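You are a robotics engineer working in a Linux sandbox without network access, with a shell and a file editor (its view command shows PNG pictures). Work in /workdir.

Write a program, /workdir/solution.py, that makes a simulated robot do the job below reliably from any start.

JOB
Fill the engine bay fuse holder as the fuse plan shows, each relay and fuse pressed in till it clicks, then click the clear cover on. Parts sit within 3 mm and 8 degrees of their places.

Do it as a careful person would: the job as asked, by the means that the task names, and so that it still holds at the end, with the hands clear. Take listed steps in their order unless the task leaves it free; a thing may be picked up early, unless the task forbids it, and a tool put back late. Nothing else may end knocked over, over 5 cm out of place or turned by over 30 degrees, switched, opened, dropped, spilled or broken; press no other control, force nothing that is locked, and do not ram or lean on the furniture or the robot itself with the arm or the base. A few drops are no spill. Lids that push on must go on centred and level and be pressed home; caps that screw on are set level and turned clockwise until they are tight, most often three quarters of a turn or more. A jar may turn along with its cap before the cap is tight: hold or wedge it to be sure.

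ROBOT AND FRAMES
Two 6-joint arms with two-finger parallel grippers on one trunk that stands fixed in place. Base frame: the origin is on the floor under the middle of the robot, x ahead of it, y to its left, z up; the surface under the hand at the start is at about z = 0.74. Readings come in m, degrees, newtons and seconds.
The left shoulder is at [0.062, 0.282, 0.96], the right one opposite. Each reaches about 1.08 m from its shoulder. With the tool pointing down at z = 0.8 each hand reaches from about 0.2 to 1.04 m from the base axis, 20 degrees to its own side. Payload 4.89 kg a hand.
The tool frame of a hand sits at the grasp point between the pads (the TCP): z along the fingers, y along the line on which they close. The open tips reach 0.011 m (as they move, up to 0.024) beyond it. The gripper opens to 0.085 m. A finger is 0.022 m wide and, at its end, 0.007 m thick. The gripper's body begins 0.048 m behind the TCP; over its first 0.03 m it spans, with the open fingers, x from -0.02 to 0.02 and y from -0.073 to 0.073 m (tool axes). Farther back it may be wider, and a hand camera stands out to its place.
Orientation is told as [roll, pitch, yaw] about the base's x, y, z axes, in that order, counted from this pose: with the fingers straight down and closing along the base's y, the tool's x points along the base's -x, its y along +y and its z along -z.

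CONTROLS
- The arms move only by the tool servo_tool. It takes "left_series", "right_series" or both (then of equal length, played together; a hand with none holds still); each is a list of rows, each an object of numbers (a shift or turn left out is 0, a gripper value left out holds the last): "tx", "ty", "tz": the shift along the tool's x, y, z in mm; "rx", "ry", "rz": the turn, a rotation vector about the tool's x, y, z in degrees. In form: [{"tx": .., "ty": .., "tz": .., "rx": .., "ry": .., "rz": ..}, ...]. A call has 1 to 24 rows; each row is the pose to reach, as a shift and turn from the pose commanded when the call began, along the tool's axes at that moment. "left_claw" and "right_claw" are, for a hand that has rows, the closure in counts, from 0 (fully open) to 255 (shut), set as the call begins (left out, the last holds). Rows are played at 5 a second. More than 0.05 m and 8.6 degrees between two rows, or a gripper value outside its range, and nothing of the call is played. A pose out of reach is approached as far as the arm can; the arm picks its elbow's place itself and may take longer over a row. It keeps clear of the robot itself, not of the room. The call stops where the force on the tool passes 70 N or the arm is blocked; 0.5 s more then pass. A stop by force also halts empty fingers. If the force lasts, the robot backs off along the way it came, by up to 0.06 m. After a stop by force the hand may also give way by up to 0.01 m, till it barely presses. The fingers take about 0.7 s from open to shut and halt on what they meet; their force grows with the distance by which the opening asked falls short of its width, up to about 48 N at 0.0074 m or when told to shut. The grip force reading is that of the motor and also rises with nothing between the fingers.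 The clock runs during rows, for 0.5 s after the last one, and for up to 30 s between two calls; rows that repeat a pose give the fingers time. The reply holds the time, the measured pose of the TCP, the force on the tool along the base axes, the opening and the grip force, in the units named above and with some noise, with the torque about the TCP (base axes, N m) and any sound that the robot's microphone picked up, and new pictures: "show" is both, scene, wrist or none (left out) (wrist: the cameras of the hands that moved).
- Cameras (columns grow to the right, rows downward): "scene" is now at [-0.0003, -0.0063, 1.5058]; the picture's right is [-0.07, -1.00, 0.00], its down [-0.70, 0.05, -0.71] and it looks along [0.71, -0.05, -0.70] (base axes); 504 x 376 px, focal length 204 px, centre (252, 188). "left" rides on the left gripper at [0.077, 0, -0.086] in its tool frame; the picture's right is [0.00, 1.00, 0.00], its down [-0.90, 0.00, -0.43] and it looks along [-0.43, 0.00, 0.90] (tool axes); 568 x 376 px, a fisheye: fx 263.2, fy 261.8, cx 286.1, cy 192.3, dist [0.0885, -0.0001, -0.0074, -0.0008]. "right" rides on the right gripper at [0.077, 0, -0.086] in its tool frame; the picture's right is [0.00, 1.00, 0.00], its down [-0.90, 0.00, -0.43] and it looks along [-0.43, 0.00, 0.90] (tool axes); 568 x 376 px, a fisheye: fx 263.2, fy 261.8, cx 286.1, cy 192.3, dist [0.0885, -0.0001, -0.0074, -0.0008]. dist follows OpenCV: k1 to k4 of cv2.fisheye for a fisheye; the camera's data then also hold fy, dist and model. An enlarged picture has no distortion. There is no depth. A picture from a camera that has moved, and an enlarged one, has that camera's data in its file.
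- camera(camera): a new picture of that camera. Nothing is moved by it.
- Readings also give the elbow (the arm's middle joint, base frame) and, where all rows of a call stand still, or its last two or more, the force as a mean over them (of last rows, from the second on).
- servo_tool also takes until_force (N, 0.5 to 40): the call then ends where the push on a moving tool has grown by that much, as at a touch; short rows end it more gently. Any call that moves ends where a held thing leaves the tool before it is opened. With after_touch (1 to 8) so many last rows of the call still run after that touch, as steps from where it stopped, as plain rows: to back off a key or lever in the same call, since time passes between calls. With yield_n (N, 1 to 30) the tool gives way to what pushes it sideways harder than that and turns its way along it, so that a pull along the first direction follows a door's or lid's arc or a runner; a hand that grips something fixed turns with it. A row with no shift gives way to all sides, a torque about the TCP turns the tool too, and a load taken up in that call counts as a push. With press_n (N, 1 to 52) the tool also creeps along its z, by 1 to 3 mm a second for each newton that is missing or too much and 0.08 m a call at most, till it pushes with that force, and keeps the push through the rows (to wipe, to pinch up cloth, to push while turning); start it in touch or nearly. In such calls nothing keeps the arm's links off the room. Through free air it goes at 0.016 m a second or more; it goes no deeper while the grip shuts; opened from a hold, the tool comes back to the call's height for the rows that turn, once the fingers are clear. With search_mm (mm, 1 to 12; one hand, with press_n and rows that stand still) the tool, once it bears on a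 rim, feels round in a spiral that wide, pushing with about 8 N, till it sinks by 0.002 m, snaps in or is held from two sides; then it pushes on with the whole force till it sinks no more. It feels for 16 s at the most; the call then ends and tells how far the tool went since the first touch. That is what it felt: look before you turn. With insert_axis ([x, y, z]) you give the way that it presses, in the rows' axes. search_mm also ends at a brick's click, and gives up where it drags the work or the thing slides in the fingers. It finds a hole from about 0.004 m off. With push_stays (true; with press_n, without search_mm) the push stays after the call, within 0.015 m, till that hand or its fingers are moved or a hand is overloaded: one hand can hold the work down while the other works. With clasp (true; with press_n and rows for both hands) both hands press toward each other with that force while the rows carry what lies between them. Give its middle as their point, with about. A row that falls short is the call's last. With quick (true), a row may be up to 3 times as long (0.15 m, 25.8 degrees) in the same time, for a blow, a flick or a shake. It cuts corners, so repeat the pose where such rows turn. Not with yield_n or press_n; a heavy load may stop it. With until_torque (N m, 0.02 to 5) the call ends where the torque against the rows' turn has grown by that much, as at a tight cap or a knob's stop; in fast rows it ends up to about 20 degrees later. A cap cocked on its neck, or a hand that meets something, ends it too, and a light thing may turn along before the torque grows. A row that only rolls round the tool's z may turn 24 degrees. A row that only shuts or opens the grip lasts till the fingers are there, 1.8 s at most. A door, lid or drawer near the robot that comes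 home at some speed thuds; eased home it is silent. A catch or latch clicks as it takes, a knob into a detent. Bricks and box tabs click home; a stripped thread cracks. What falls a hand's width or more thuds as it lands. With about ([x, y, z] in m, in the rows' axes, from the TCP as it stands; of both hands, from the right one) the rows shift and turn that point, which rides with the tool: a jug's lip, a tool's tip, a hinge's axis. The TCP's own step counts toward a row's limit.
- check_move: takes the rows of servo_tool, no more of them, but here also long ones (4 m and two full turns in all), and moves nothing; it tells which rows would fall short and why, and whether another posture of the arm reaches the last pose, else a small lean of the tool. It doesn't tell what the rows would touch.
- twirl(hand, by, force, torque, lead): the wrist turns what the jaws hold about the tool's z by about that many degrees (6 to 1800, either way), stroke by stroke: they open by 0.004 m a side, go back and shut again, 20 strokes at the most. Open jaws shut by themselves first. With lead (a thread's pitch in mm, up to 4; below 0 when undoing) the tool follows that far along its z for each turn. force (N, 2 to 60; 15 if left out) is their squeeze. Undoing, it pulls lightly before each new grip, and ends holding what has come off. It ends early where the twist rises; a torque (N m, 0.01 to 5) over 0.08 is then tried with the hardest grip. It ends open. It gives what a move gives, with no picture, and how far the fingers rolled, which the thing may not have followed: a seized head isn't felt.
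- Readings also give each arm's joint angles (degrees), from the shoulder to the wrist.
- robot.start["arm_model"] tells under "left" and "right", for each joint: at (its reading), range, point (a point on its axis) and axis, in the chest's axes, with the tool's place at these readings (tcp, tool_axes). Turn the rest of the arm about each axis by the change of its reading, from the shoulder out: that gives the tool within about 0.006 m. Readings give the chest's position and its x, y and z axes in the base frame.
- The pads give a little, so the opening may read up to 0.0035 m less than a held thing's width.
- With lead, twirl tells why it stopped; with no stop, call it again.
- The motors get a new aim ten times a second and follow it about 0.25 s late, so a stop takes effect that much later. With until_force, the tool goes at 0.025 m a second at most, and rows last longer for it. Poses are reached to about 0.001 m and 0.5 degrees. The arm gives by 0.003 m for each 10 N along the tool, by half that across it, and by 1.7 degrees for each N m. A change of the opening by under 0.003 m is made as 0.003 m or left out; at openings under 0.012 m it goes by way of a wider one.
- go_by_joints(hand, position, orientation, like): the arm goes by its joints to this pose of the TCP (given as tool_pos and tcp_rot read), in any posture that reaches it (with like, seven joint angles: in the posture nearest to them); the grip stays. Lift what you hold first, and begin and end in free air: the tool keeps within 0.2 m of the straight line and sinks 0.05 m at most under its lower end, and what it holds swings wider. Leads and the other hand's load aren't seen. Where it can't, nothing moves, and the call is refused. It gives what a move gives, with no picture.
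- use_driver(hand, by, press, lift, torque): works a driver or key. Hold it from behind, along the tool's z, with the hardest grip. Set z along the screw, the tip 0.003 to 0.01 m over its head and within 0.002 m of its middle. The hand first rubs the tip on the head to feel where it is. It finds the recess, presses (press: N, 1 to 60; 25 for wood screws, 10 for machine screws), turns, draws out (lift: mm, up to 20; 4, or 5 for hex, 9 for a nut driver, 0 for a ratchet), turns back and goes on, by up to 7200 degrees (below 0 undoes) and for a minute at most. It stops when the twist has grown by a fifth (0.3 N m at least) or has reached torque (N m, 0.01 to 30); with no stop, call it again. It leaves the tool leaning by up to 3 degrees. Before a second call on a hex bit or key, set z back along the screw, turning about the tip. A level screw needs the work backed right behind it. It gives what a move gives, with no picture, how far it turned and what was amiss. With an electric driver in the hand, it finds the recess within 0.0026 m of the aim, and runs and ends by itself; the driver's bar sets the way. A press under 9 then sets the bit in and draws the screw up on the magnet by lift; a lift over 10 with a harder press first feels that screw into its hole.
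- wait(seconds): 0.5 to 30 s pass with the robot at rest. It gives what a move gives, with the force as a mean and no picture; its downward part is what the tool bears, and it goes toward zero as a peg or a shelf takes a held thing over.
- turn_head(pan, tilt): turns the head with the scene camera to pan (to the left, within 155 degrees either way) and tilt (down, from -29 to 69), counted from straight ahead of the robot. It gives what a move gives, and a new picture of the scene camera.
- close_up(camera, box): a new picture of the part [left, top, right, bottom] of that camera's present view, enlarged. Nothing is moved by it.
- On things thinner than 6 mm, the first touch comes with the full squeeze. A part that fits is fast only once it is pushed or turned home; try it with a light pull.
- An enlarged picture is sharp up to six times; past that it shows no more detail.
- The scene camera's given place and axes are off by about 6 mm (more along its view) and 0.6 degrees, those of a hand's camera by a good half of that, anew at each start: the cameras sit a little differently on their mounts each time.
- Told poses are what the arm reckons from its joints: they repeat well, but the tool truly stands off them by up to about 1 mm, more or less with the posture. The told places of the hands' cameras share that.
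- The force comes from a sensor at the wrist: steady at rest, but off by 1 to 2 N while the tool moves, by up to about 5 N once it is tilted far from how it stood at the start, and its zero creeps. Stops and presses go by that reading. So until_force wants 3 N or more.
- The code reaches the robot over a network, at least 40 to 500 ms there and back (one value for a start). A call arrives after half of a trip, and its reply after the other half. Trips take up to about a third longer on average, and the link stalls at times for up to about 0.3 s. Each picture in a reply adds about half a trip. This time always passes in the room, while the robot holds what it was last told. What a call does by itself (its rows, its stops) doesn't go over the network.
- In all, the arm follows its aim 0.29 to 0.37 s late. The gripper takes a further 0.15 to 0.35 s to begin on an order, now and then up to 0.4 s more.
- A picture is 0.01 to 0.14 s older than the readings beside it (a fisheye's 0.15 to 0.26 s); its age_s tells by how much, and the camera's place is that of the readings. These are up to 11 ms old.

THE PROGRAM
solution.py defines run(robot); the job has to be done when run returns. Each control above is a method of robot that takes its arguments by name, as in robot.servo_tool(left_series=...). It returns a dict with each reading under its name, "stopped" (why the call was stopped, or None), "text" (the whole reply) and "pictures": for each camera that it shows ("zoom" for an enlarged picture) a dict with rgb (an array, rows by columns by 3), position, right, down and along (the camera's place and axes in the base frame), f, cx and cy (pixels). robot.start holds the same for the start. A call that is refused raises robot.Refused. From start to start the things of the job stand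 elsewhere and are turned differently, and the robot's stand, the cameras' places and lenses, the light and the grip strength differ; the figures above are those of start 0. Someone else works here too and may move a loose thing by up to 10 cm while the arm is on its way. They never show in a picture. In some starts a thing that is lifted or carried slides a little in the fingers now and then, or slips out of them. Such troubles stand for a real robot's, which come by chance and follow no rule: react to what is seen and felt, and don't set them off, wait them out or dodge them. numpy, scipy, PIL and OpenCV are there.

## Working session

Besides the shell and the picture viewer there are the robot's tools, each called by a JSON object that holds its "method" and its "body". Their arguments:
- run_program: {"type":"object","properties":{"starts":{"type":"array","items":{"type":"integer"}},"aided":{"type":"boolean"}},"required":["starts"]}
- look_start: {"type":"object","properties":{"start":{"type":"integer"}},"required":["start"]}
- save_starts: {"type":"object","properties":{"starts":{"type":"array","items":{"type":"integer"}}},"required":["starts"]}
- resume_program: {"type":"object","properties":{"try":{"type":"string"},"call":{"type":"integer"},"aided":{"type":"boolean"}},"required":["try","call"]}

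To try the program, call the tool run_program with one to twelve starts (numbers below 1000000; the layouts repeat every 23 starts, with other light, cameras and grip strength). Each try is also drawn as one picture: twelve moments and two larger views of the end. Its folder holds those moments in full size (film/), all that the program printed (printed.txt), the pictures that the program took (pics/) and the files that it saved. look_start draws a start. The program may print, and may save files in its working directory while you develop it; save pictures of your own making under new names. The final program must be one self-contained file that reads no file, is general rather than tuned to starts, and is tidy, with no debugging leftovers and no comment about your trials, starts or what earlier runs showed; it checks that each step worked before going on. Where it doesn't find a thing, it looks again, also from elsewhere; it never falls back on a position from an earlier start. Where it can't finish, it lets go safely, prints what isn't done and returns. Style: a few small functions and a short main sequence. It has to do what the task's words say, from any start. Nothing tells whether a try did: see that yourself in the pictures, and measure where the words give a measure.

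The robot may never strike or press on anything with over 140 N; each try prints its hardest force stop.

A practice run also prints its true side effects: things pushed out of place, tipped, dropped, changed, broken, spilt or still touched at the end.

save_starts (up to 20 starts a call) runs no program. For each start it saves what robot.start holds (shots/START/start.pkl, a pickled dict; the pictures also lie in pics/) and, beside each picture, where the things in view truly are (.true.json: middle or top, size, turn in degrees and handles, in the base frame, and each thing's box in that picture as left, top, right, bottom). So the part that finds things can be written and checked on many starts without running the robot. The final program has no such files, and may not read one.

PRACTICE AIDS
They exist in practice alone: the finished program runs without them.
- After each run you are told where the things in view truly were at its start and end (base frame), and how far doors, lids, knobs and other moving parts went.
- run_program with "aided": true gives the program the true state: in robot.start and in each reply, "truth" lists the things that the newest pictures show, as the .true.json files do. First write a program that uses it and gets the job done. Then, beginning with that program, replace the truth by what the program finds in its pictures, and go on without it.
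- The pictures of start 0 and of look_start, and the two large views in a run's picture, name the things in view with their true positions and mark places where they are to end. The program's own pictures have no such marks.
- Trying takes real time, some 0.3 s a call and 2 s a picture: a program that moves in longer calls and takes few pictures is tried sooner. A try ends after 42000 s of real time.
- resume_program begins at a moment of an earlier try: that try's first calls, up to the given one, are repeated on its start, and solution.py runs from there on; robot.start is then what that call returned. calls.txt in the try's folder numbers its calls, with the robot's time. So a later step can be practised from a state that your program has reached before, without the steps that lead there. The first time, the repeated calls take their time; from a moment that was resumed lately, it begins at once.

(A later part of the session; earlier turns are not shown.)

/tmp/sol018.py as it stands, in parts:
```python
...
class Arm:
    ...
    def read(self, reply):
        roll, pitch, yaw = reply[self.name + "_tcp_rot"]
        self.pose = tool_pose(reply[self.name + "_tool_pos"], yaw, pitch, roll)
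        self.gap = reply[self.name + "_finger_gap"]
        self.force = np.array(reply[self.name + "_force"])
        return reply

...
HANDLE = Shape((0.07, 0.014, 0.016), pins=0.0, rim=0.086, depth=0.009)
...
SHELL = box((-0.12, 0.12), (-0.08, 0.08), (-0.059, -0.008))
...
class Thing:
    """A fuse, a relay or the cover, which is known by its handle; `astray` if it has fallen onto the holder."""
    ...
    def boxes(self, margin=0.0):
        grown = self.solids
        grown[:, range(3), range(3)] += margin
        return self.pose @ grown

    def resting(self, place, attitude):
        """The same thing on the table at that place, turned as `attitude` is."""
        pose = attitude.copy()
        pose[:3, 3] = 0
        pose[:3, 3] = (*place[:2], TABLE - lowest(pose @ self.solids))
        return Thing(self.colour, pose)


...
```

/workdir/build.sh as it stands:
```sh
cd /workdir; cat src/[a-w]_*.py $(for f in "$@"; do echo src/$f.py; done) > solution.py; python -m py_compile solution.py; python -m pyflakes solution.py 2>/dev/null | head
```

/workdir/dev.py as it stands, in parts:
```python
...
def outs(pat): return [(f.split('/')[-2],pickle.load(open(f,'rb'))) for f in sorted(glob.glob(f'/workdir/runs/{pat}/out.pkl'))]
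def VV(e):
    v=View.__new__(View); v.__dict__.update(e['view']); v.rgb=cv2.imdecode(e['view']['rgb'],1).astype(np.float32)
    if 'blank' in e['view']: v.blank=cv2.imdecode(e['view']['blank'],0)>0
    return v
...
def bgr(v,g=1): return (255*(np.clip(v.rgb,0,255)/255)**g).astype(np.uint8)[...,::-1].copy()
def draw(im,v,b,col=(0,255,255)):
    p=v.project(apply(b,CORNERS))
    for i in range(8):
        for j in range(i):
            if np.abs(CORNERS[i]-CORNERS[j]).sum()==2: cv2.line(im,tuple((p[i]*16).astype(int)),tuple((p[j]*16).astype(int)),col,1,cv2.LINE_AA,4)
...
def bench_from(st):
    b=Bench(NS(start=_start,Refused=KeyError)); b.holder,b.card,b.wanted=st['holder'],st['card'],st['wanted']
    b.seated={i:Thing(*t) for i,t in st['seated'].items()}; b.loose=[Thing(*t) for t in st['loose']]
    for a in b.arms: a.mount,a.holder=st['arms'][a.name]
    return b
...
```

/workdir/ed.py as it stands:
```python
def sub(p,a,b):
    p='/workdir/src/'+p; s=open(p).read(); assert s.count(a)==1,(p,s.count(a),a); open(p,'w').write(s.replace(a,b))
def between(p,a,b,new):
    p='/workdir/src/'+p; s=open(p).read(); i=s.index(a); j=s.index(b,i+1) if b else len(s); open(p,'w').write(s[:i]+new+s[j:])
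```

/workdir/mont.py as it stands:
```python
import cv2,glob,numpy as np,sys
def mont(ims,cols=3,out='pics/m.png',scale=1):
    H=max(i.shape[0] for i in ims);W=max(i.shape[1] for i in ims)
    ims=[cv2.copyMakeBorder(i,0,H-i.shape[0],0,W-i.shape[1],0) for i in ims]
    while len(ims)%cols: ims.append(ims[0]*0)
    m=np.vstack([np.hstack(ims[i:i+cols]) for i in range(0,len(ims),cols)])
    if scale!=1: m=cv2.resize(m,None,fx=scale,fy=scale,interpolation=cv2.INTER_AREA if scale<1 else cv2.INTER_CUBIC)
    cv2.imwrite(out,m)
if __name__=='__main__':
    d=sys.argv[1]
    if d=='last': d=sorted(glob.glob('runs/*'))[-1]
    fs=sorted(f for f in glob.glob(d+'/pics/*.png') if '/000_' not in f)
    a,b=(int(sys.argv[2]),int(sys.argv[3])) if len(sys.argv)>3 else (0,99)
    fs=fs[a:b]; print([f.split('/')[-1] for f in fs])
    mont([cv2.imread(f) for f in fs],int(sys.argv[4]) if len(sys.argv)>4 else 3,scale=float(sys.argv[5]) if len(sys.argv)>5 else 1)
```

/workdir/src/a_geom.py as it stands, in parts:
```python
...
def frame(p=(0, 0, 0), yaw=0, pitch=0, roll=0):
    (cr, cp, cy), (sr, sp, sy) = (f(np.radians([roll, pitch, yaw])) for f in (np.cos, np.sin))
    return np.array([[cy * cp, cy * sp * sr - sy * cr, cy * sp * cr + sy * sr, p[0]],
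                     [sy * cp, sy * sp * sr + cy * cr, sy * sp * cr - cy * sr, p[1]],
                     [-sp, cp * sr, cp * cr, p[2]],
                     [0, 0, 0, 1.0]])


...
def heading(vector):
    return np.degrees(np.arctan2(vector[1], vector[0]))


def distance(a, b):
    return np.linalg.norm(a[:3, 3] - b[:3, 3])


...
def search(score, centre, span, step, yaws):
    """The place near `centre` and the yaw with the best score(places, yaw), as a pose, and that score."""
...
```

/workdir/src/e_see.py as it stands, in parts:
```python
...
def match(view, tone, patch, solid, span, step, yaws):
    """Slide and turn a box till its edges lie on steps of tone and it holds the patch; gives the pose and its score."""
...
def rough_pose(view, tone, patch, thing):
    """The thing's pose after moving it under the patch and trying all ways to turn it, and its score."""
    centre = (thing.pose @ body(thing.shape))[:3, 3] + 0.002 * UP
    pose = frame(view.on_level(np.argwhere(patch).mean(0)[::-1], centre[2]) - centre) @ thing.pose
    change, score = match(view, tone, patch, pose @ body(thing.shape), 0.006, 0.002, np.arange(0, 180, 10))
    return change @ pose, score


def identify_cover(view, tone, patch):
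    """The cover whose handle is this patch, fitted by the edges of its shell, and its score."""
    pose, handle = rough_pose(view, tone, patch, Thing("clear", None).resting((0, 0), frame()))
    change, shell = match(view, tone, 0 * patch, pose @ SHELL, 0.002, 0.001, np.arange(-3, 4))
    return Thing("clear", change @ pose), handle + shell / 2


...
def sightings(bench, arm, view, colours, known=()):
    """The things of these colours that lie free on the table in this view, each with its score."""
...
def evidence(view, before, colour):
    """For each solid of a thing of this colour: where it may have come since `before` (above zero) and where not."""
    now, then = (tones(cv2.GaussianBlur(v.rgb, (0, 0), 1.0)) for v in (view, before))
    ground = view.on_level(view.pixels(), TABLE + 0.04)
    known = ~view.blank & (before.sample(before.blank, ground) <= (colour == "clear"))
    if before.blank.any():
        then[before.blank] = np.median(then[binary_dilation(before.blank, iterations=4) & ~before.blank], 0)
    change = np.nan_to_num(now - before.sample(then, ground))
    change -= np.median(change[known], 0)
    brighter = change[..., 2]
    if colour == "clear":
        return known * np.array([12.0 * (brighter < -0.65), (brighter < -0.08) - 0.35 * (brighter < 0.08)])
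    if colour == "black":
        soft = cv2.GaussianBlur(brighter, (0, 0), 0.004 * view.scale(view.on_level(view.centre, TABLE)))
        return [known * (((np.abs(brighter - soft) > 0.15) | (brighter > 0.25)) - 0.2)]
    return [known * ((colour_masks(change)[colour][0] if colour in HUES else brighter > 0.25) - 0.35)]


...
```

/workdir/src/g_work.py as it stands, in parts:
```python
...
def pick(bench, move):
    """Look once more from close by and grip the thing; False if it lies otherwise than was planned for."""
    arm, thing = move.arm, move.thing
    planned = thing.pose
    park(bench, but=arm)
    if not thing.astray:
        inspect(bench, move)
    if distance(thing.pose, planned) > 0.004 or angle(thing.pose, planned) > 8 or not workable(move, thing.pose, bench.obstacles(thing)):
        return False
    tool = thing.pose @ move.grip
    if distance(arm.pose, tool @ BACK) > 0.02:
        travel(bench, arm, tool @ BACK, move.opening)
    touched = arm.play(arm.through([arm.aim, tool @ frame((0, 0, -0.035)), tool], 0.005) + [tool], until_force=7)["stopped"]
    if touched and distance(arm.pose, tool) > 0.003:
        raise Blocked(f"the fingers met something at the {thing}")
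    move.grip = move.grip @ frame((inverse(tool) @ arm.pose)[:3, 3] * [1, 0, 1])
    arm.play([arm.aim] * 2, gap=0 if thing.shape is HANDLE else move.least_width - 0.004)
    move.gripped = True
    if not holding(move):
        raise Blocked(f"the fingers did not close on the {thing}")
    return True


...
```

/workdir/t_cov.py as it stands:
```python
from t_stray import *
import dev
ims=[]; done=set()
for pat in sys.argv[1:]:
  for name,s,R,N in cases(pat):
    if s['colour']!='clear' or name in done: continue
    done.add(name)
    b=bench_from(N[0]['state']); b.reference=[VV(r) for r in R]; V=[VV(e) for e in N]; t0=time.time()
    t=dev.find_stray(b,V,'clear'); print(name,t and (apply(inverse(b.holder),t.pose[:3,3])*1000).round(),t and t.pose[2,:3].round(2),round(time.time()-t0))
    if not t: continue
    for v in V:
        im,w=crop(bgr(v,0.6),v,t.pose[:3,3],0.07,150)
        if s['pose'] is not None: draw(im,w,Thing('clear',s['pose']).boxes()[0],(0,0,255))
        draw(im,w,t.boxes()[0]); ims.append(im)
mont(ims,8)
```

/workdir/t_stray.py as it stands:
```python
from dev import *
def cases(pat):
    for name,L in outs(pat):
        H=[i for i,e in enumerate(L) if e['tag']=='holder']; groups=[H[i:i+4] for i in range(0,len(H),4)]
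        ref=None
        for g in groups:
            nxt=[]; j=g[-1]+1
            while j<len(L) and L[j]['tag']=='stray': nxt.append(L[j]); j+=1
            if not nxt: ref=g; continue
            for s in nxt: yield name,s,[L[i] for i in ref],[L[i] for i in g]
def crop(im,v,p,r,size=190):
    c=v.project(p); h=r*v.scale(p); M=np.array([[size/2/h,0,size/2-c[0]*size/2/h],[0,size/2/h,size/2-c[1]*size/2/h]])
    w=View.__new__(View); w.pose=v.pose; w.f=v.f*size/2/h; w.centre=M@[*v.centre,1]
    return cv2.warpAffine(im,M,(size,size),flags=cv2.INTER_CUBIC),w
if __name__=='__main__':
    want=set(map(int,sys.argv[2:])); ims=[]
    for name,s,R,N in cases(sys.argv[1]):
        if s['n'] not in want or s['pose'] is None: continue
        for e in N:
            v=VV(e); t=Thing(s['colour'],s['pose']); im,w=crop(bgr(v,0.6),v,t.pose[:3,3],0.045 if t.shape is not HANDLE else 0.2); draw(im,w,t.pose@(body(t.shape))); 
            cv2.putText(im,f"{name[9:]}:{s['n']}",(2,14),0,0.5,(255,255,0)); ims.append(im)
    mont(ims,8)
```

View /workdir/pics/m.png

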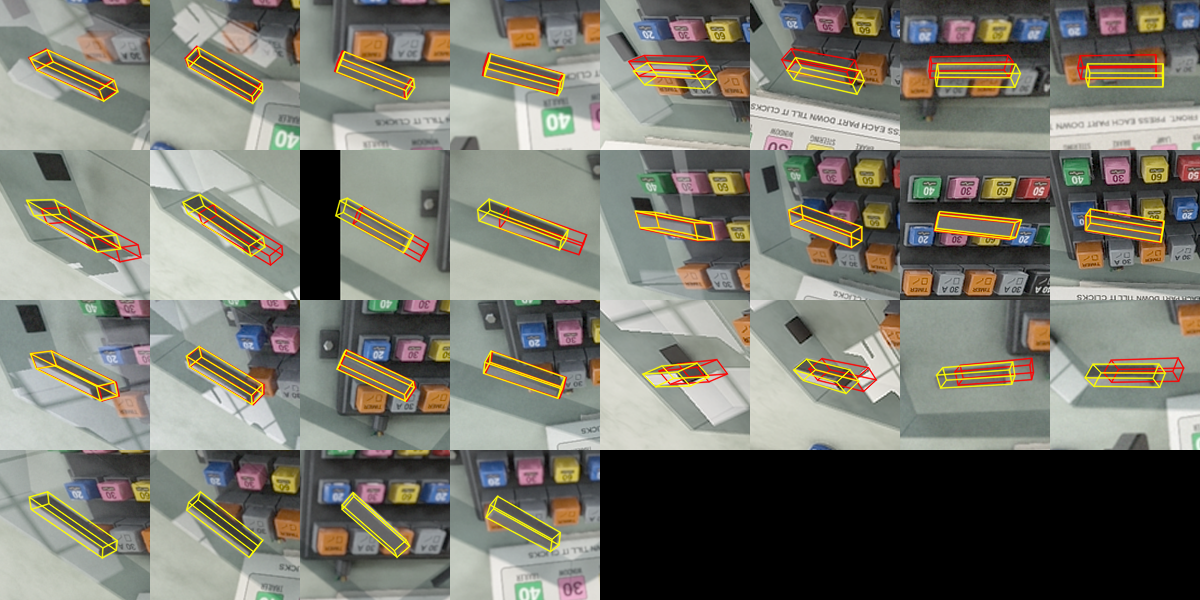

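```bash
cd /workdir && python - <<'E'
from ed import *
sub('e_see.py','''        return known * np.array([12.0 * (brighter < -0.65), (brighter < -0.08) - 0.35 * (brighter < 0.08)])''',
'''        handle = np.where(np.linalg.norm(now[..., :2], axis=-1) > 0.25, -8, 8 * (brighter < -0.65))
        return [known * handle, known * ((brighter < -0.08) - 0.35 * (brighter < 0.08))]''')
E
python t_cov.py '020_*' '018_*'
```

```text
020_start0 [ 66. -93. 100.] [0.18 0.22 0.96] 11
020_start10 [ 20. -55. 102.] [0.2  0.1  0.97] 13
020_start2 [   3. -197.  100.] [0.25 0.1  0.96] 10
020_start4 [-14. -54. 101.] [ 0.26 -0.14  0.95] 10
020_start6 [  12. -103.  102.] [0.26 0.16 0.95] 9
020_start9 [  76. -158.   99.] [-0.29  0.01  0.96] 10
018_start0 [ 19. -65. 109.] [0.14 0.21 0.97] 11
```

View /workdir/pics/m.png

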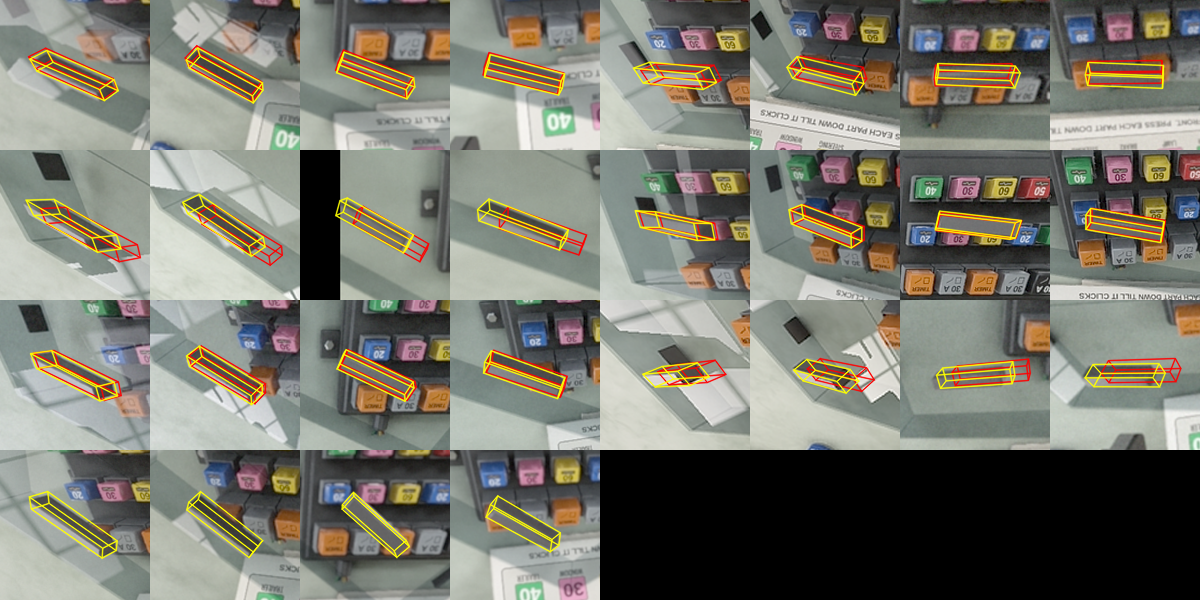

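```bash
cd /workdir && python - <<'E'
from ed import *
sub('g_work.py','''    if touched and distance(arm.pose, tool) > 0.003:''','''    if touched and distance(arm.pose, tool) > (0.008 if thing.shape is HANDLE else 0.003):''')
E
cat > t_log.py <<'E'
import sys,glob,re
for f in sorted(glob.glob(f'runs/{sys.argv[1]}/log.txt')):
    L=open(f).read().split('\n'); print('==',f[5:-8],len(L))
    for l in L[:int(sys.argv[2]) if len(sys.argv)>2 else 999]:
        l=re.sub(r' \| (off [\d. ]+|short [^|]*)(?= \||$)','',l); l=re.sub(r' +',' ',l)
        m=re.search(r'survey (\d+) of (\d+)',l)
        odd=('ERR' in l or 'srch' in l or 'p52' in l or 'STOP' in l or 'THUD' in l or ('MISHAP' in l and 'DROP' not in l) or (m and m[1]!=m[2]) or ' R ' in l or ' S ' in l
             or (re.match(r'\d+ [lr] ',l) and 'low' not in l and 'DROP' not in l) or l.startswith('TEXT'))
        if odd: print(l[:170])
E
python t_log.py '020_start[0246]'; python t_log.py 020_start9 59; python t_log.py 020_start10
```

```text
== 020_start0 109
75 r black S 0 | s 1.20 1.20 | seen 0.8 2 | low 0.0 g 0.0
85 l pink S 40 | s 1.20 | seen 0.8 179
91 l pink S 8 | s 1.14 | seen 0.8 1 | low 0.3 g 0.0
100 l green S 30 | s 1.25 | seen 1.9 6
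104 l green S 22 | s 1.17 0.83 | seen 0.1 0 | low 0.2 g -0.4
112 l green S 8 | s 1.14 | seen 3.3 5 | low 0.2 g 0.0
TEXT time_s: 392.5 left_tool_pos: [0.4503, 0.5495, 1.0201] left_tcp_rot: [0.1, 0.2, 0.3] left_force: [-0.3, 0.3, 0.6] left_moment: [-0.04, -0.03, -0.01] left_finger_gap: 
146 r orange I3 8 | s 1.28 | seen 1.4 0 | STOP 152 stopped in row 5 (right hand): the held thing left the tool; | MISHAP
177 r orange I3 8 | s 1.24 | seen 1.4 178
223 r orange R 8 | STOP 227 stopped in row 14 (right hand): the held thing left the tool | MISHAP
251 r orange T 45 | s 1.27 | seen 0.7 0 | ERR 1.1 178 | low -1.4 g 0.0
262 r orange I3 8 | s 1.25 | seen 1.3 180
333 r grey R 0 | low -1.5 g -1.2
364 r grey T 45 | s 0.98 0.98 | seen 1.7 0 | ERR 1.8 180 | low -1.5 g 0.0
374 r grey I4 0 | s 0.97 0.97 | seen 1.1 180
444 l black R 0 | low 4.0 g -6.4
476 l black T 45 | s 1.30 1.30 | seen 1.0 2 | ERR 0.1 180 | low -0.1 g 0.0
486 l black I0 22 | s 1.21 1.21 | seen 0.6 180
TEXT time_s: 1388.8 left_tool_pos: [0.4501, 0.5499, 1.0201] left_tcp_rot: [-0.2, -0.1, 0.0] left_force: [0.7, 0.3, 0.3] left_moment: [-0.05, 0.11, -0.01] left_finger_gap:
512 r black I1 22 | s 1.32 1.32 | seen 1.2 0 | STOP 517 stopped in row 5 (right hand): the held thing left the tool; | MISHAP
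TEXT time_s: 1551.7 left_tool_pos: [0.4502, 0.5501, 1.0204] left_tcp_rot: [0.1, 0.1, 0.1] left_force: [1.3, 0.0, 0.4] left_moment: [-0.01, 0.18, 0.0] left_finger_gap: 0.0
574 r grey I2 15 | s 1.09 1.09 | seen 0.9 0 | STOP 579 stopped in row 7 (right hand): the held thing left the tool; | MISHAP
604 r grey T 37 | s 1.05 1.05 | seen 1.2 1 | ERR 1.0 180 | low -0.2 g 0.0
614 r grey I2 22 | s 1.05 1.05 | seen 1.3 179
684 r blue R 0 | low -1.9 g -1.6
907 l red T 45 | s 1.16 | seen 1.3 178
932 l red T 45 | s 1.15 | seen 0.9 179
970 r red T 45 | s 1.24 | seen 0.7 1 | ERR 0.3 120 | STOP 977 stopped in row 7 (right hand): the held thing left the tool; | MISHAP
1011 r green S 0 | s 1.16 | seen 1.5 2 | low -0.2 g 0.0
1055 r green S 0 | s 1.09 | seen 0.8 5 | ERR 0.5 113 | low -0.2 g 0.4
1064 r green T 37 | s 1.21 | seen 0.8 2 | ERR 1.0 120 | low -0.6 g 0.0
1073 r green I17 0 | s 1.12 | seen 0.7 180 | ERR 1.0 180
1075 r green T 45 | s 1.12 | seen 0.6 5 | ERR 1.0 175 | low 0.5 g 0.0
1083 r green T 45 | s 1.28 | seen 0.7 0 | ERR 0.9 180 | low -0.1 g 0.0
1091 r green I17 0 | s 1.23 | seen 0.6 180
1105 l pink S 0 | s 1.08 | seen 2.5 2 | low 0.2 g 0.0
1124 r pink I16 0 | s 1.07 | seen 0.6 180
1158 l yellow S 8 | s 1.24 | seen 2.3 2 | low -0.3 g 0.0
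1256 r clear R 35 | low 2.8 g 0.0
== 020_start2 64
68 l yellow S 40 | s 1.13 | seen 0.6 0 | low 0.4 g -0.2
80 l blue S 0 | s 1.14 | seen 2.1 1 | low 0.2 g -0.2
88 l green S 0 | s 1.26 | seen 0.7 0 | low 0.2 g -0.2
97 l pink S 15 | s 1.10 | seen 0.1 1 | low 0.4 g 0.1
156 r orange T 30 | s 1.26 | seen 1.7 0 | ERR 2.1 1 | low -1.3 g 0.1
394 l red T 30 | s 1.22 | seen 0.8 175
469 r green R 8 | low 1.1 g -1.2
499 r green I17 0 | s 1.18 | seen 1.6 8
593 l red R 0 | low -1.6 g -3.2
624 l red T 45 | s 1.16 | seen 0.4 178
630 l red S 0 | s 1.15 | seen 1.3 2 | low 0.1 g 0.1
656 l pink S 0 | s 1.09 | seen 0.3 1 | low 0.3 g 0.1
744 r clear R 11 | low 10.9 g 0.1
== 020_start4 95
69 l blue S 0 | s 1.20 | seen 1.0 179
83 l yellow S 15 | s 1.10 | seen 1.0 2 | ERR 0.7 180 | low 0.2 g -0.9
91 l pink S 0 | s 1.07 | seen 1.4 2 | ERR 0.3 180 | low 0.3 g 0.1
100 l red S 15 | s 1.29 | seen 3.1 2 | low 0.2 g 0.1
230 r orange R 0 | low -1.0 g -3.2
262 r orange T 45 | s 1.21 | seen 0.6 4 | ERR 1.4 175 | low 1.1 g 0.1
272 r orange I5 0 | s 1.26 | seen 2.0 179
274 r orange I3 8 | s 1.28 | seen 0.2 0 | low 9.9 g -0.1 | p14 9.9 | p24 5.7 | p34 4.8 | p44 4.0 | p52 -0.4 *
313 r orange S 0 | s 1.21 | seen 0.5 1 | low 0.5 g 0.0
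334 r orange I5 8 | s 1.29 | seen 1.0 0 | low 7.8 g -0.1 | p14 6.3 | p24 5.8 | p34 4.5 | p44 3.4 | p52 -1.1 *
390 r blue R 0 | low -0.8 g -6.9
495 r green R 0 | low 0.6 g -1.2
550 l pink T 45 | s 1.09 | seen 1.0 178
607 l pink R 0 | low 0.5 g -1.8
734 l pink T 37 | s 1.04 | seen 0.6 1 | ERR 0.3 179 | low 0.2 g 0.1
746 l pink I13 0 | s 1.08 | seen 0.8 180
786 l red T 45 | s 1.30 | seen 0.4 1 | ERR 0.7 180 | low -0.7 g 0.1
797 l red I6 0 | s 1.23 | seen 0.8 177
868 r green S 0 | s 1.12 | seen 0.7 2 | ERR 0.9 178 | low 0.2 g 0.1
878 r green T 37 | s 1.16 | seen 0.4 0 | ERR 0.5 180 | low 0.4 g 0.1
888 r green I17 0 | s 1.12 | seen 0.5 180
898 r green T 45 | s 1.26 | seen 0.6 0 | ERR 1.3 180 | low 1.4 g 0.1
906 r green I17 0 | s 1.24 | seen 0.7 179
922 l red S 0 | s 1.15 | seen 0.2 3 | ERR 1.1 176 | low 0.2 g 0.1
932 l red T 45 | s 1.17 | seen 2.7 179
934 l red S 0 | s 1.12 | seen 0.6 1 | low 0.1 g 0.1
984 l red S 0 | s 1.18 | seen 1.0 2 | low 0.4 g 0.1
1021 l pink S 22 | s 1.13 | seen 1.1 1
1026 l pink S 30 | s 1.22 | seen 0.6 0 | low 0.2 g 0.1
1035 l pink T 45 | s 1.11 | seen 1.2 180
1078 r clear I18 0 | s 1.19 | seen 6.1 0
1080 r clear I18 0 | s 1.26 | seen 6.4 0
1126 r clear R 17 | low 2.3 g 0.0
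== 020_start6 101
103 r orange S 0 | s 1.21 | seen 1.5 2 | low 0.3 g -0.2
159 l black R 15 | low -2.1 g 1.9
256 r black T 37 | s 1.23 1.23 | seen 0.4 0 | MISHAP
392 l black R 8 | low -1.4 g -10.9
425 r black S 0 | s 1.30 1.30 | seen 1.4 3 | ERR 1.0 179 | low -0.1 g 0.1
435 r black T 45 | s 1.31 1.33 | seen 2.3 0 | ERR 1.0 179 | low -1.3 g 0.1
446 l black I1 8 | s 1.16 1.16 | seen 1.3 179
552 l orange R 0 | low 5.7 g -1.4
584 r orange T 45 | s 1.22 | seen 1.7 4 | ERR 0.9 119 | low 0.0 g 0.2
594 l orange I3 22 | s 1.28 | seen 1.0 179
637 l blue T 37 | s 1.12 | seen 0.7 4 | ERR 1.3 176 | low -1.4 g -0.2
647 l blue I8 0 | s 1.10 | seen 0.8 180
649 l green T 45 | s 1.17 | seen 0.9 0 | ERR 1.1 180 | low 0.7 g -0.2
659 l green I12 0 | s 1.10 | seen 0.6 180 | ERR 0.9 179
697 l pink T 30 | s 1.13 | seen 0.5 180 | ERR 1.1 120
702 l pink T 45 | s 1.16 | seen 0.0 0 | ERR 1.1 120 | low 0.5 g 0.0
713 r pink I10 0 | s 1.05 | seen 0.2 180
842 r green I17 0 | s 1.23 | seen 0.4 180
882 r green S 40 | s 1.25 | seen 1.6 2 | low 0.2 g 0.1
946 r pink T 37 | s 1.03 | seen 0.9 4
960 r pink T 37 | s 1.09 | seen 0.7 1 | ERR 0.9 178
963 r pink T 30 | s 1.05 | seen 0.2 2 | ERR 1.1 180 | low -0.1 g -0.2
972 r pink I10 0 | s 1.19 | seen 1.3 179
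987 l red S 0 | s 1.14 | seen 0.7 1 | ERR 1.1 178 | low 0.3 g 0.1
996 l red T 45 | s 1.19 | seen 1.1 0 | ERR 1.3 180 | low 0.5 g -0.2
1005 l red I6 0 | s 1.25 | seen 0.8 178
1019 l pink S 0 | s 1.10 | seen 0.9 1 | low -0.1 g 0.1
1049 l red S 0 | s 1.15 | seen 1.8 4 | low 0.4 g 0.1
1077 l pink S 0 | s 1.08 | seen 0.9 0 | ERR 1.3 177 | low 0.1 g 0.5
1088 l pink T 30 | s 1.14 | seen 0.7 179
1171 r clear R 16 | low 2.5 g 0.0
== 020_start9 120
71 r black S 0 | s 1.20 | seen 2.2 3 | low 0.2 g 0.0
80 l pink S 30 | s 1.22 | seen 1.9 6 | low 0.7 g 0.1
91 l yellow S 22 | s 1.21 | seen 1.1 2 | ERR 0.6 180 | low 0.6 g 0.1
145 l black T 37 | s 1.30 1.27 | seen 2.1 1 | ERR 2.3 1 | low -1.7 g 0.1
193 r black T 37 | s 1.20 1.20 | seen 2.5 1 | ERR 2.3 0 | low -1.5 g 0.1
309 r blue S 40 | s 1.11 | seen 1.1 1 | ERR 1.1 179 | low 0.2 g -11.0
319 r blue T 45 | s 1.19 | seen 6.8 30 | ERR 0.8 180
323 r blue T 45 | s 1.22 | seen 0.1 0 | ERR 0.7 180 | low -0.1 g 0.1
332 r blue I11 0 | s 1.21 | seen 0.2 179
345 l green T 45 | s 1.15 | seen 1.0 179
400 l green T 53 | s 1.12 | seen 1.6 178
520 r green R 0 | low -2.1 g -6.0
566 l red T 45 | s 1.17 | seen 0.4 179
612 l red S 0 | s 1.15 | seen 1.9 0 | low -0.2 g 0.1
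641 l pink S 0 | s 1.06 | seen 0.9 4 | low -0.1 g 0.1
== 020_start10 118
70 r red S 0 | s 1.18 | seen 1.1 4 | MISHAP
99 l red S 0 | s 1.24 | seen 0.5 0 | low 0.1 g 0.1
112 r black S 0 | s 1.20 1.20 | seen 0.8 4 | low 0.1 g 0.0
123 l green S 15 | s 1.15 | seen 1.3 0 | low 0.8 g 0.1
182 r black T 45 | s 1.23 1.27 | seen 2.1 0 | ERR 2.1 0 | low -1.3 g 0.1
237 l black R 0 | low 7.5 g -11.7
277 l black I0 15 | s 1.12 1.19 | seen 1.0 180 | ERR 1.0 180
283 l black I0 15 | s 1.23 1.23 | seen 0.4 179
382 l grey R 0 | low 0.8 g -1.2
426 r orange S 0 | s 1.28 | seen 0.5 2 | low 0.1 g 0.1
475 l orange T 45 | s 1.18 | seen 11.4 179 | ERR 7.6 116
479 l orange T 45 | s 1.18 | seen 1.0 1 | ERR 8.5 116 | low -2.1 g -0.1
488 r orange I3 22 | s 1.14 | seen 2.3 180
504 r orange T 45 | s 1.28 | seen 0.6 0 | ERR 0.7 180 | low 0.3 g 0.1
513 r orange I3 22 | s 1.34 | seen 0.7 180
530 l green T 30 | s 1.10 | seen 0.8 8 | ERR 1.5 8 | low -2.0 g 0.1
555 r red T 45 | s 1.16 | seen 0.9 5 | ERR 0.8 177 | low 0.9 g 0.1
564 l red I6 0 | s 1.14 | seen 0.7 180 | ERR 0.7 180
624 r green R 0 | low -1.8 g -0.3
663 r green I17 0 | s 1.11 | seen 0.7 180
679 l blue T 37 | s 1.13 | seen 0.9 178
712 l green I7 0 | s 1.12 | seen 1.0 180
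714 l red T 45 | s 1.17 | seen 0.5 175
801 r red I14 0 | s 1.27 | seen 1.0 179
858 r green T 45 | s 1.08 | seen 0.6 9 | ERR 0.8 9
860 r green T 45 | s 1.12 | seen 0.8 9
917 l green R 40 | low 0.9 g -4.4
949 l green T 45 | s 1.13 | seen 0.4 10
981 r green S 0 | s 1.12 | seen 0.5 4 | low -0.0 g 0.1
1001 r green I17 8 | s 1.11 | seen 0.6 180
1034 l yellow S 0 | s 1.16 | seen 0.9 1 | ERR 0.3 179 | low 0.2 g 0.1
1049 l yellow S 0 | s 1.15 | seen 0.7 3 | low -0.1 g 0.1
1080 l pink S 0 | s 1.07 | seen 0.6 0 | ERR 0.4 179 | low 0.0 g 0.1
1091 r pink T 30 | s 1.22 | seen 1.8 0 | ERR 0.7 179
1095 l pink S 0 | s 1.10 | seen 1.2 0 | ERR 0.5 180 | low 0.0 g 0.1
1108 l pink T 45 | s 1.10 | seen 1.2 180
1110 l pink S 0 | s 1.07 | seen 0.5 0 | low -0.1 g 0.1
1141 l pink S 0 | s 1.06 | seen 0.8 2 | low 0.3 g 0.1
1207 r pink R 0 | low 0.4 g -0.2
1311 r clear R 26 | low 2.0 g 0.0
```

```bash
cd /workdir && cat > t_force.py <<'E'
import sys,glob,re
from collections import Counter
for pat in sys.argv[1:]:
  for f in sorted(glob.glob(f'runs/{pat}/log.txt')):
    R={'relay':Counter(),'fuse':Counter(),'cover':Counter()}
    for l in open(f):
        m=re.match(r'\d+ [lr] (\w+) I\d+',l)
        if not m or 'p14' not in l: continue
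        k='cover' if m[1]=='clear' else 'relay' if m[1] in('black','grey','orange') else 'fuse'
        ps=re.findall(r'(p\d+|srch) -?[\d.]+ (\*?)',l); R[k][('H' if l.count('low')>1 else '')+ps[-1][0][1:]+('' if ps[-1][1] else '?')]+=1
    print(f[5:-8],*[f"{k}: "+' '.join(f'{a}x{b}' for a,b in sorted(c.items())) for k,c in R.items()],sep='  ')
E
python t_force.py '016*' '017*' '020*'
```

```text
016_start0  relay: 34x3 44x2  fuse: 14x2 24x5 34x1 H14x1  cover: 
016_start1  relay: 24x1 34x3 44x2  fuse: 24x8 34x2 H24x2  cover: 44x1
016_start2  relay: 34x2 44x4  fuse: 14x3 24x7 H24x2  cover: 34x1
016_start3  relay: 24x1 34x4 44x1  fuse: 14x1 24x8 34x1 H24x2  cover: 34x1
016_start4  relay: 34x2  fuse: 24x3 H24x1  cover: 
016_start5  relay: 24x1 34x3 44x2  fuse: 14x2 24x8 H24x2  cover: 34x1
017_start0  relay: 34x4 44x2  fuse: 14x2 24x5 34x2 H14x1 H24x1  cover: 
017_start10  relay: 34x4 44x2  fuse: 14x4 24x6 H14x2  cover: 34x1
017_start11  relay: 34x1 44x4 H52x1  fuse: 14x1 24x6 34x1 H14x1 H24x1 H30x1  cover: 
017_start24  relay: 34x1 44x5  fuse: 24x7 34x3 H14x1 H24x1  cover: 24x1
017_start28  relay: 34x1 44x3  fuse: 14x1 24x3 H24x1  cover: 
017_start4  relay: 34x4 44x2  fuse: 14x1 24x8 34x1 H24x1  cover: 
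017_start6  relay: 34x4 44x2  fuse: 14x1 24x7 34x2 H24x1 H34x1  cover: 34x1
017_start7  relay: 34x2 44x3 H52x1  fuse: 14x2 24x5 34x3 H24x2  cover: 24x1
017_start8  relay: 34x4 44x2  fuse: 14x1 24x8 34x1 H24x1 H34x1 Hrch?x2  cover: 44x1 Hrch?x1
017_start9  relay: 24x1 34x4 44x1  fuse: 14x1 24x6 34x2 H14x2  cover: 
020_start0  relay: 34x4 44x2  fuse: 14x2 24x6 34x2 H24x2  cover: 44x1
020_start10  relay: 24x1 34x1 44x4  fuse: 14x3 24x7 H14x2  cover: 34x1
020_start2  relay: 34x2 44x4  fuse: 14x4 24x5 34x1 H24x2  cover: 44x1
020_start4  relay: 34x4 52x2  fuse: 14x1 24x9 H24x2  cover: 24x1
020_start6  relay: 34x4 44x2  fuse: 14x1 24x8 34x1 H24x1 H34x1  cover: 24x1
020_start9  relay: 24x2 34x3 44x1  fuse: 14x3 24x6 34x1 H14x2  cover: 
```

```bash
cd /workdir && cat > t_cov2.py <<'E'
from t_stray import *
ims=[]
for name,L in outs(sys.argv[1]):
    for e in L:
        if e['tag']=='inspect' and e['colours']==['clear'] and int(sys.argv[2])<=e['n']<=int(sys.argv[3]):
            v=VV(e); im=bgr(v,0.8)
            for c,p,s in e['found']:
                for b in Thing(c,p).boxes(): draw(im,v,b)
                print(e['n'],(p[:3,3]*1000).round(1),round(heading(p[:,0]),1),s)
            ims.append(im)
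mont(ims,3)
E
python t_cov2.py 020_start4 1070 1090
```

```text
1080 [ 891.5 -484.5  799. ] 82.2 1.1919278457703413
1082 [ 890.5 -490.8  799. ] 82.3 1.2572319095587685
1085 [ 890.5 -489.5  799. ] 82.4 1.230583899736826
```

View /workdir/pics/m.png

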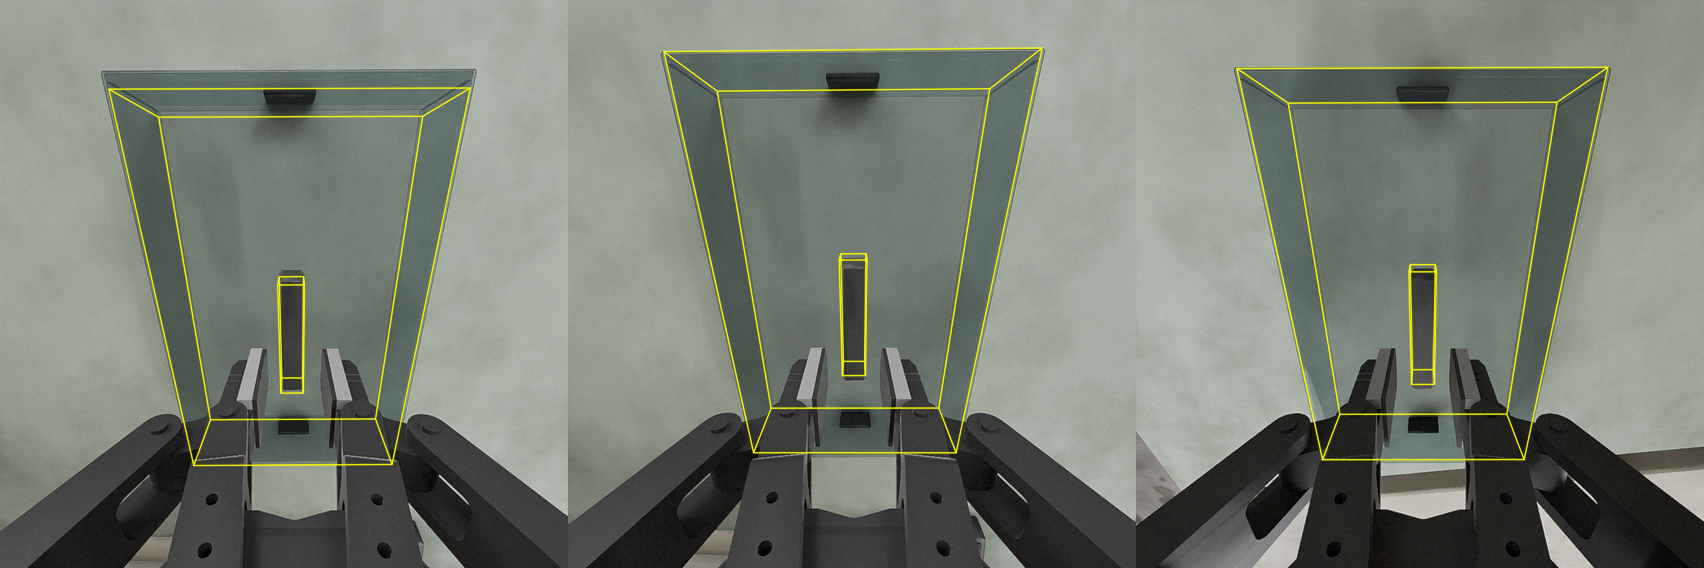

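```bash
cd /workdir && cat > t_cov3.py <<'E'
from t_stray import *
import dev
def variant(span):
    def identify_cover(view, tone, patch):
        pose, handle = rough_pose(view, tone, patch, Thing("clear", None).resting((0, 0), frame()))
        change, shell = match(view, tone, 0 * patch, pose @ SHELL, span, 0.001, np.arange(-3, 4))
        return Thing("clear", change @ pose), handle + shell / 2
    return identify_cover
for pat in sys.argv[1:]:
  for name,L in outs(pat):
    rows=[]
    for e in L:
        if e['tag'] in('inspect','survey') and any(c=='clear' for c,p,s in e['found']) and (e['tag']=='inspect' or e['n']<90):
            b=bench_from(e['state']); v=VV(e); out=[]
            for span in (0.002,0.007):
                dev.identify_cover=variant(span)
                f=dev.sightings(b,NS(pose=e['tool'],gap=e['gap']),v,['clear']); t,s=max(f,key=lambda p:p[1]); out.append((t.pose,s))
            d=distance(out[0][0],out[1][0])
            rows.append(f"{e['tag'][0]}{e['n']}:{(out[1][0][:2,3]*1000).round().astype(int)}{out[1][1]:.2f}"+(f"(was {1000*d:.0f} off,{out[0][1]:.2f})" if d>0.001 else ''))
    print(name,*rows,flush=True)
E
timeout 570 python t_cov3.py '020*' '017_start[678]' '016_start[1235]'
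```

```text
020_start0 s45:[ 999 -370]1.07 s48:[ 999 -370]1.09 i1208:[ 999 -370]1.26 i1298:[ 782 -369]1.23
020_start10 s51:[ 867 -363]1.11 s53:[ 866 -363]1.12 i1266:[ 866 -364]1.26 i1344:[ 786 -321]1.26
020_start2 s49:[ 874 -289]1.02 s51:[ 874 -290]1.11 s54:[ 876 -292]0.95 i702:[ 874 -290]1.25 i780:[ 766 -258]1.26
020_start4 s51:[ 890 -490]1.20 s53:[ 891 -491]1.17 i1080:[ 891 -491]1.24(was 6 off,1.19) i1082:[ 891 -490]1.25 i1085:[ 890 -489]1.23 i1163:[ 784 -370]1.21
020_start6 s51:[ 984 -366]1.19 i1129:[ 984 -367]1.31 i1205:[ 781 -269]1.30
020_start9 s52:[ 988 -438]1.08 i692:[ 987 -436]1.25
017_start6 s52:[ 984 -366]1.19 i502:[ 983 -365]1.30
017_start7 s52:[ 871 -494]1.22 s54:[ 871 -495]1.17 i610:[ 871 -494]1.24
017_start8 s50:[ 967 -397]1.10 i847:[ 968 -396]1.24 i881:[ 968 -397]1.28
016_start1 s41:[ 938 -383]1.13 s43:[ 939 -384]1.04 i583:[ 937 -384]1.27
016_start2 s41:[ 875 -289]1.02 s43:[ 874 -291]1.11 s45:[ 874 -290]0.94 i511:[ 874 -290]1.24
016_start3 s44:[ 909 -185]1.02 s46:[ 909 -182]0.88 s48:[ 912 -185]0.97 s50:[ 912 -188]0.98 i651:[ 910 -185]1.30
016_start5 s41:[ 928 -190]1.07 s43:[ 926 -188]1.03 s45:[ 926 -187]1.04 s47:[ 927 -187]1.03 i514:[ 926 -187]1.30
```

```bash
cd /workdir && python - <<'E'
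from ed import *
sub('e_see.py','pose @ SHELL, 0.002, 0.001','pose @ SHELL, 0.007, 0.001')
E
sh build.sh; cat > t_lint.py <<'E'
import ast,re,sys
src=open('solution.py').read(); T=ast.parse(src)
loads={n.id for n in ast.walk(T) if isinstance(n,ast.Name) and isinstance(n.ctx,ast.Load)}|{n.attr for n in ast.walk(T) if isinstance(n,ast.Attribute) and isinstance(n.ctx,ast.Load)}
for n in ast.walk(T):
    if isinstance(n,(ast.FunctionDef,ast.ClassDef)) and n.name not in loads and not n.name.startswith('__'): print('unused def',n.name)
    if isinstance(n,ast.Name) and isinstance(n.ctx,ast.Store) and n.id not in loads and n.id!='_': print('unused name',n.id,n.lineno)
    if isinstance(n,ast.Attribute) and isinstance(n.ctx,ast.Store) and n.attr not in loads: print('unused attr',n.attr)
    if isinstance(n,ast.alias) and (n.asname or n.name) not in loads: print('unused import',n.name)
    if isinstance(n,ast.FunctionDef):
        L={m.id for m in ast.walk(n) if isinstance(m,ast.Name) and isinstance(m.ctx,ast.Load)}
        for a in [a.arg for a in n.args.args]+[m.id for m in ast.walk(n) if isinstance(m,ast.Name) and isinstance(m.ctx,ast.Store)]:
            if a not in L and a not in('_','self'): print('unused local',n.name,a)
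        if n.end_lineno-n.lineno>24: print('long fn',n.name,n.end_lineno-n.lineno)
W=int(sys.argv[1]) if len(sys.argv)>1 else 120
print(len(src.split('\n')),'lines',sum(len(l)>W for l in src.split('\n')),'long', max(map(len,src.split('\n'))))
E
python t_lint.py; awk 'length>120{print FILENAME":"FNR": "$0}' src/[a-w]_*.py | sed 's/^src\///' 
```

```text
long fn find_stray 25
unused def run
unused name UPPER_ARM 172
unused name FOREARM 172
1242 lines 36 long 137
b_arm.py:76:         return bool(np.all((stretch < STRETCH_LIMIT - spare) & (stretch > 0.32 + spare) & (np.abs(twist) < TWIST_LIMIT - 1000 * spare))
c_holder.py:16: SHAPES = dict(black=RELAY, grey=RELAY, orange=RELAY, red=FUSE, yellow=FUSE, green=FUSE, blue=FUSE, pink=FUSE, clear=HANDLE)
c_holder.py:29: CARD = np.array([CARD_LEAN @ box((-0.006, 0.03), (-0.215, 0.215), (0, 0.305)), box((-0.014, 0.1), (-0.215, 0.215), (0, 0.012))])
c_holder.py:57:     inside = [(x, y, 0.03) for x in xs for y in (-0.115, -0.09, -0.04, 0.04, 0.09, 0.115)] + [(-0.07, y, 0.013) for y in ys]
c_holder.py:58:     around = [(x, y, 0.01) for x in xs for y in (-0.142, 0.142)] + [(x, y, z) for y in ys for x, z in ((-0.095, 0), (0.09, 0.05))]
c_holder.py:63:     return locate(view, np.clip(light, 0.35, 0.6), np.array(inside + around), weights, centre, span, 0.008, np.arange(-15, 16, 3))
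c_holder.py:67:     """Find the holder near a guess by its light socket rims, with dark holes in them and dark lanes between the rows."""
c_holder.py:79:     """For each square of the plan, in the card's frame, eight points on a square of this half width around its middle."""
d_bench.py:76:         grid = [apply(self.holder, (x, y, 0)) for x in (-0.22, -0.18, -0.14, -0.08) for y in np.arange(-0.4, 0.41, 0.05)]
e_see.py:51:     small, large = (cv2.getStructuringElement(cv2.MORPH_ELLIPSE, (2 * round(r * scale) + 1,) * 2) for r in (0.0015, 0.28 * width))
e_see.py:80:     tone, patch = cv2.GaussianBlur(tone * [2.5, 2.5, 1], (0, 0), 0.3 * step * scale).astype(np.float32), patch.astype(np.float32)
e_see.py:89:         inside, outside = (np.nan_to_num(sample(patch, pixels + side * scale * normals)).mean(-1) for side in (-0.003, 0.003))
e_see.py:101:     grid = [[(x * width, y * thickness, height / 2) for x in np.linspace(-0.26, 0.26, 21)] for y in np.linspace(0.38, -0.38, 12)]
e_see.py:128:     faces = np.array([np.median(view.sample(tone[..., 2], apply(solid, [np.roll((np.sign(eye[axis]), *p), axis) for p in grid])))
e_see.py:179:             groups[patch] = cv2.kmeans(pixels, count, None, (cv2.TERM_CRITERIA_MAX_ITER, 20, 0), 2, cv2.KMEANS_PP_CENTERS)[1][:, 0]
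e_see.py:189:     bare = around & (x > BENCH_X[0]) & ~view.covered([*bench.holder @ HOLDER, *arm.pose @ hand_boxes(round(arm.gap, 3))[4:]])
e_see.py:196:             and not overlap(thing, bench.holder @ HOLDER) and clearance(thing.boxes(-0.005)[0], bench.holder @ SURROUNDINGS) > 0]
e_see.py:233:     """The thing of this colour that has fallen onto the holder, as the boxes that best fill what has changed, or None."""
e_see.py:252:     fits = [differential_evolution(misfit, bounds, (attitude,), popsize=10, maxiter=80, tol=0.003, polish=False, seed=seed)
f_plan.py:13:     """One pick and place; `grip` is the tool's pose in the thing's frame, `seat` the place of the plan that it fills."""
f_plan.py:28:         return min(side for side, share in zip(self.thing.shape.size, self.grip[:3, 1]) if abs(share) > 0.05 or self.thing.astray)
f_plan.py:63:     closings = Rotation.from_rotvec(np.outer(np.arange(0, 360, 15), up), degrees=True).apply(level / np.linalg.norm(level))
f_plan.py:89:     return workable(move, pose, obstacles) and not any(distance(tool, old) < 0.003 and angle(tool, old) < 5 for old in bench.failed)
f_plan.py:107:         for there in itertools.islice(bench.spots(thing, attitude, (pose[:3, 3] + 2 * bench.holder[:3, 3]) / 3), 180 if moves else 0):
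f_plan.py:108:             yield from itertools.islice((replace(move, goal=there.pose) for move in moves if workable(move, there.pose, obstacles)), 1)
f_plan.py:148:         move = shortest_start(bench, thing, thing.pose, endings, obstacles) if direct else shift(bench, thing, endings, obstacles)
g_work.py:6:     """Poses that lead over everything to above the goal, a load as low as may be, by way of the table's front if need be."""
g_work.py:41:         pose = frame(target, away, -pitch) @ tool_pose((0, 0, 0), yaw - away) @ frame(-CAMERA - reach * np.array([-0.15, 0, 0.99]))
g_work.py:80:              for y, reach, yaw, lean in ((0, 0.26, 0, 15), (0.03, 0.2, 90, 0), (0.03, 0.2, -90, 0), (0.03, 0.17, 0, 35))]
g_work.py:86:     bench.card, _ = locate_card(view, bench.card[:3, 3], (0.028, 0.024), 0.004, heading(bench.card[:, 0]) + np.array([-2, 0, 2]))
g_work.py:105:     """Find all that is still to be seated; while something is missing, search the holder and look again from elsewhere."""
g_work.py:116:                 bench.loose += filter(None, [find_stray(bench, views, colour) for colour in dict.fromkeys(bench.lost())])
g_work.py:124:     beam = [frame(thing.pose[:3, 3] + share * sight) @ box(*[(-0.011, 0.011)] * 3) for share in np.linspace(0.12, 0.8, 9)]
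g_work.py:138:     found = [pair for pair in sightings(bench, arm, view, [thing.colour], [thing]) if distance(pair[0].pose, thing.pose) < 0.02]
g_work.py:182:     if distance(thing.pose, planned) > 0.004 or angle(thing.pose, planned) > 8 or not workable(move, thing.pose, bench.obstacles(thing)):
g_work.py:187:     touched = arm.play(arm.through([arm.aim, tool @ frame((0, 0, -0.035)), tool], 0.005) + [tool], until_force=7)["stopped"]
```

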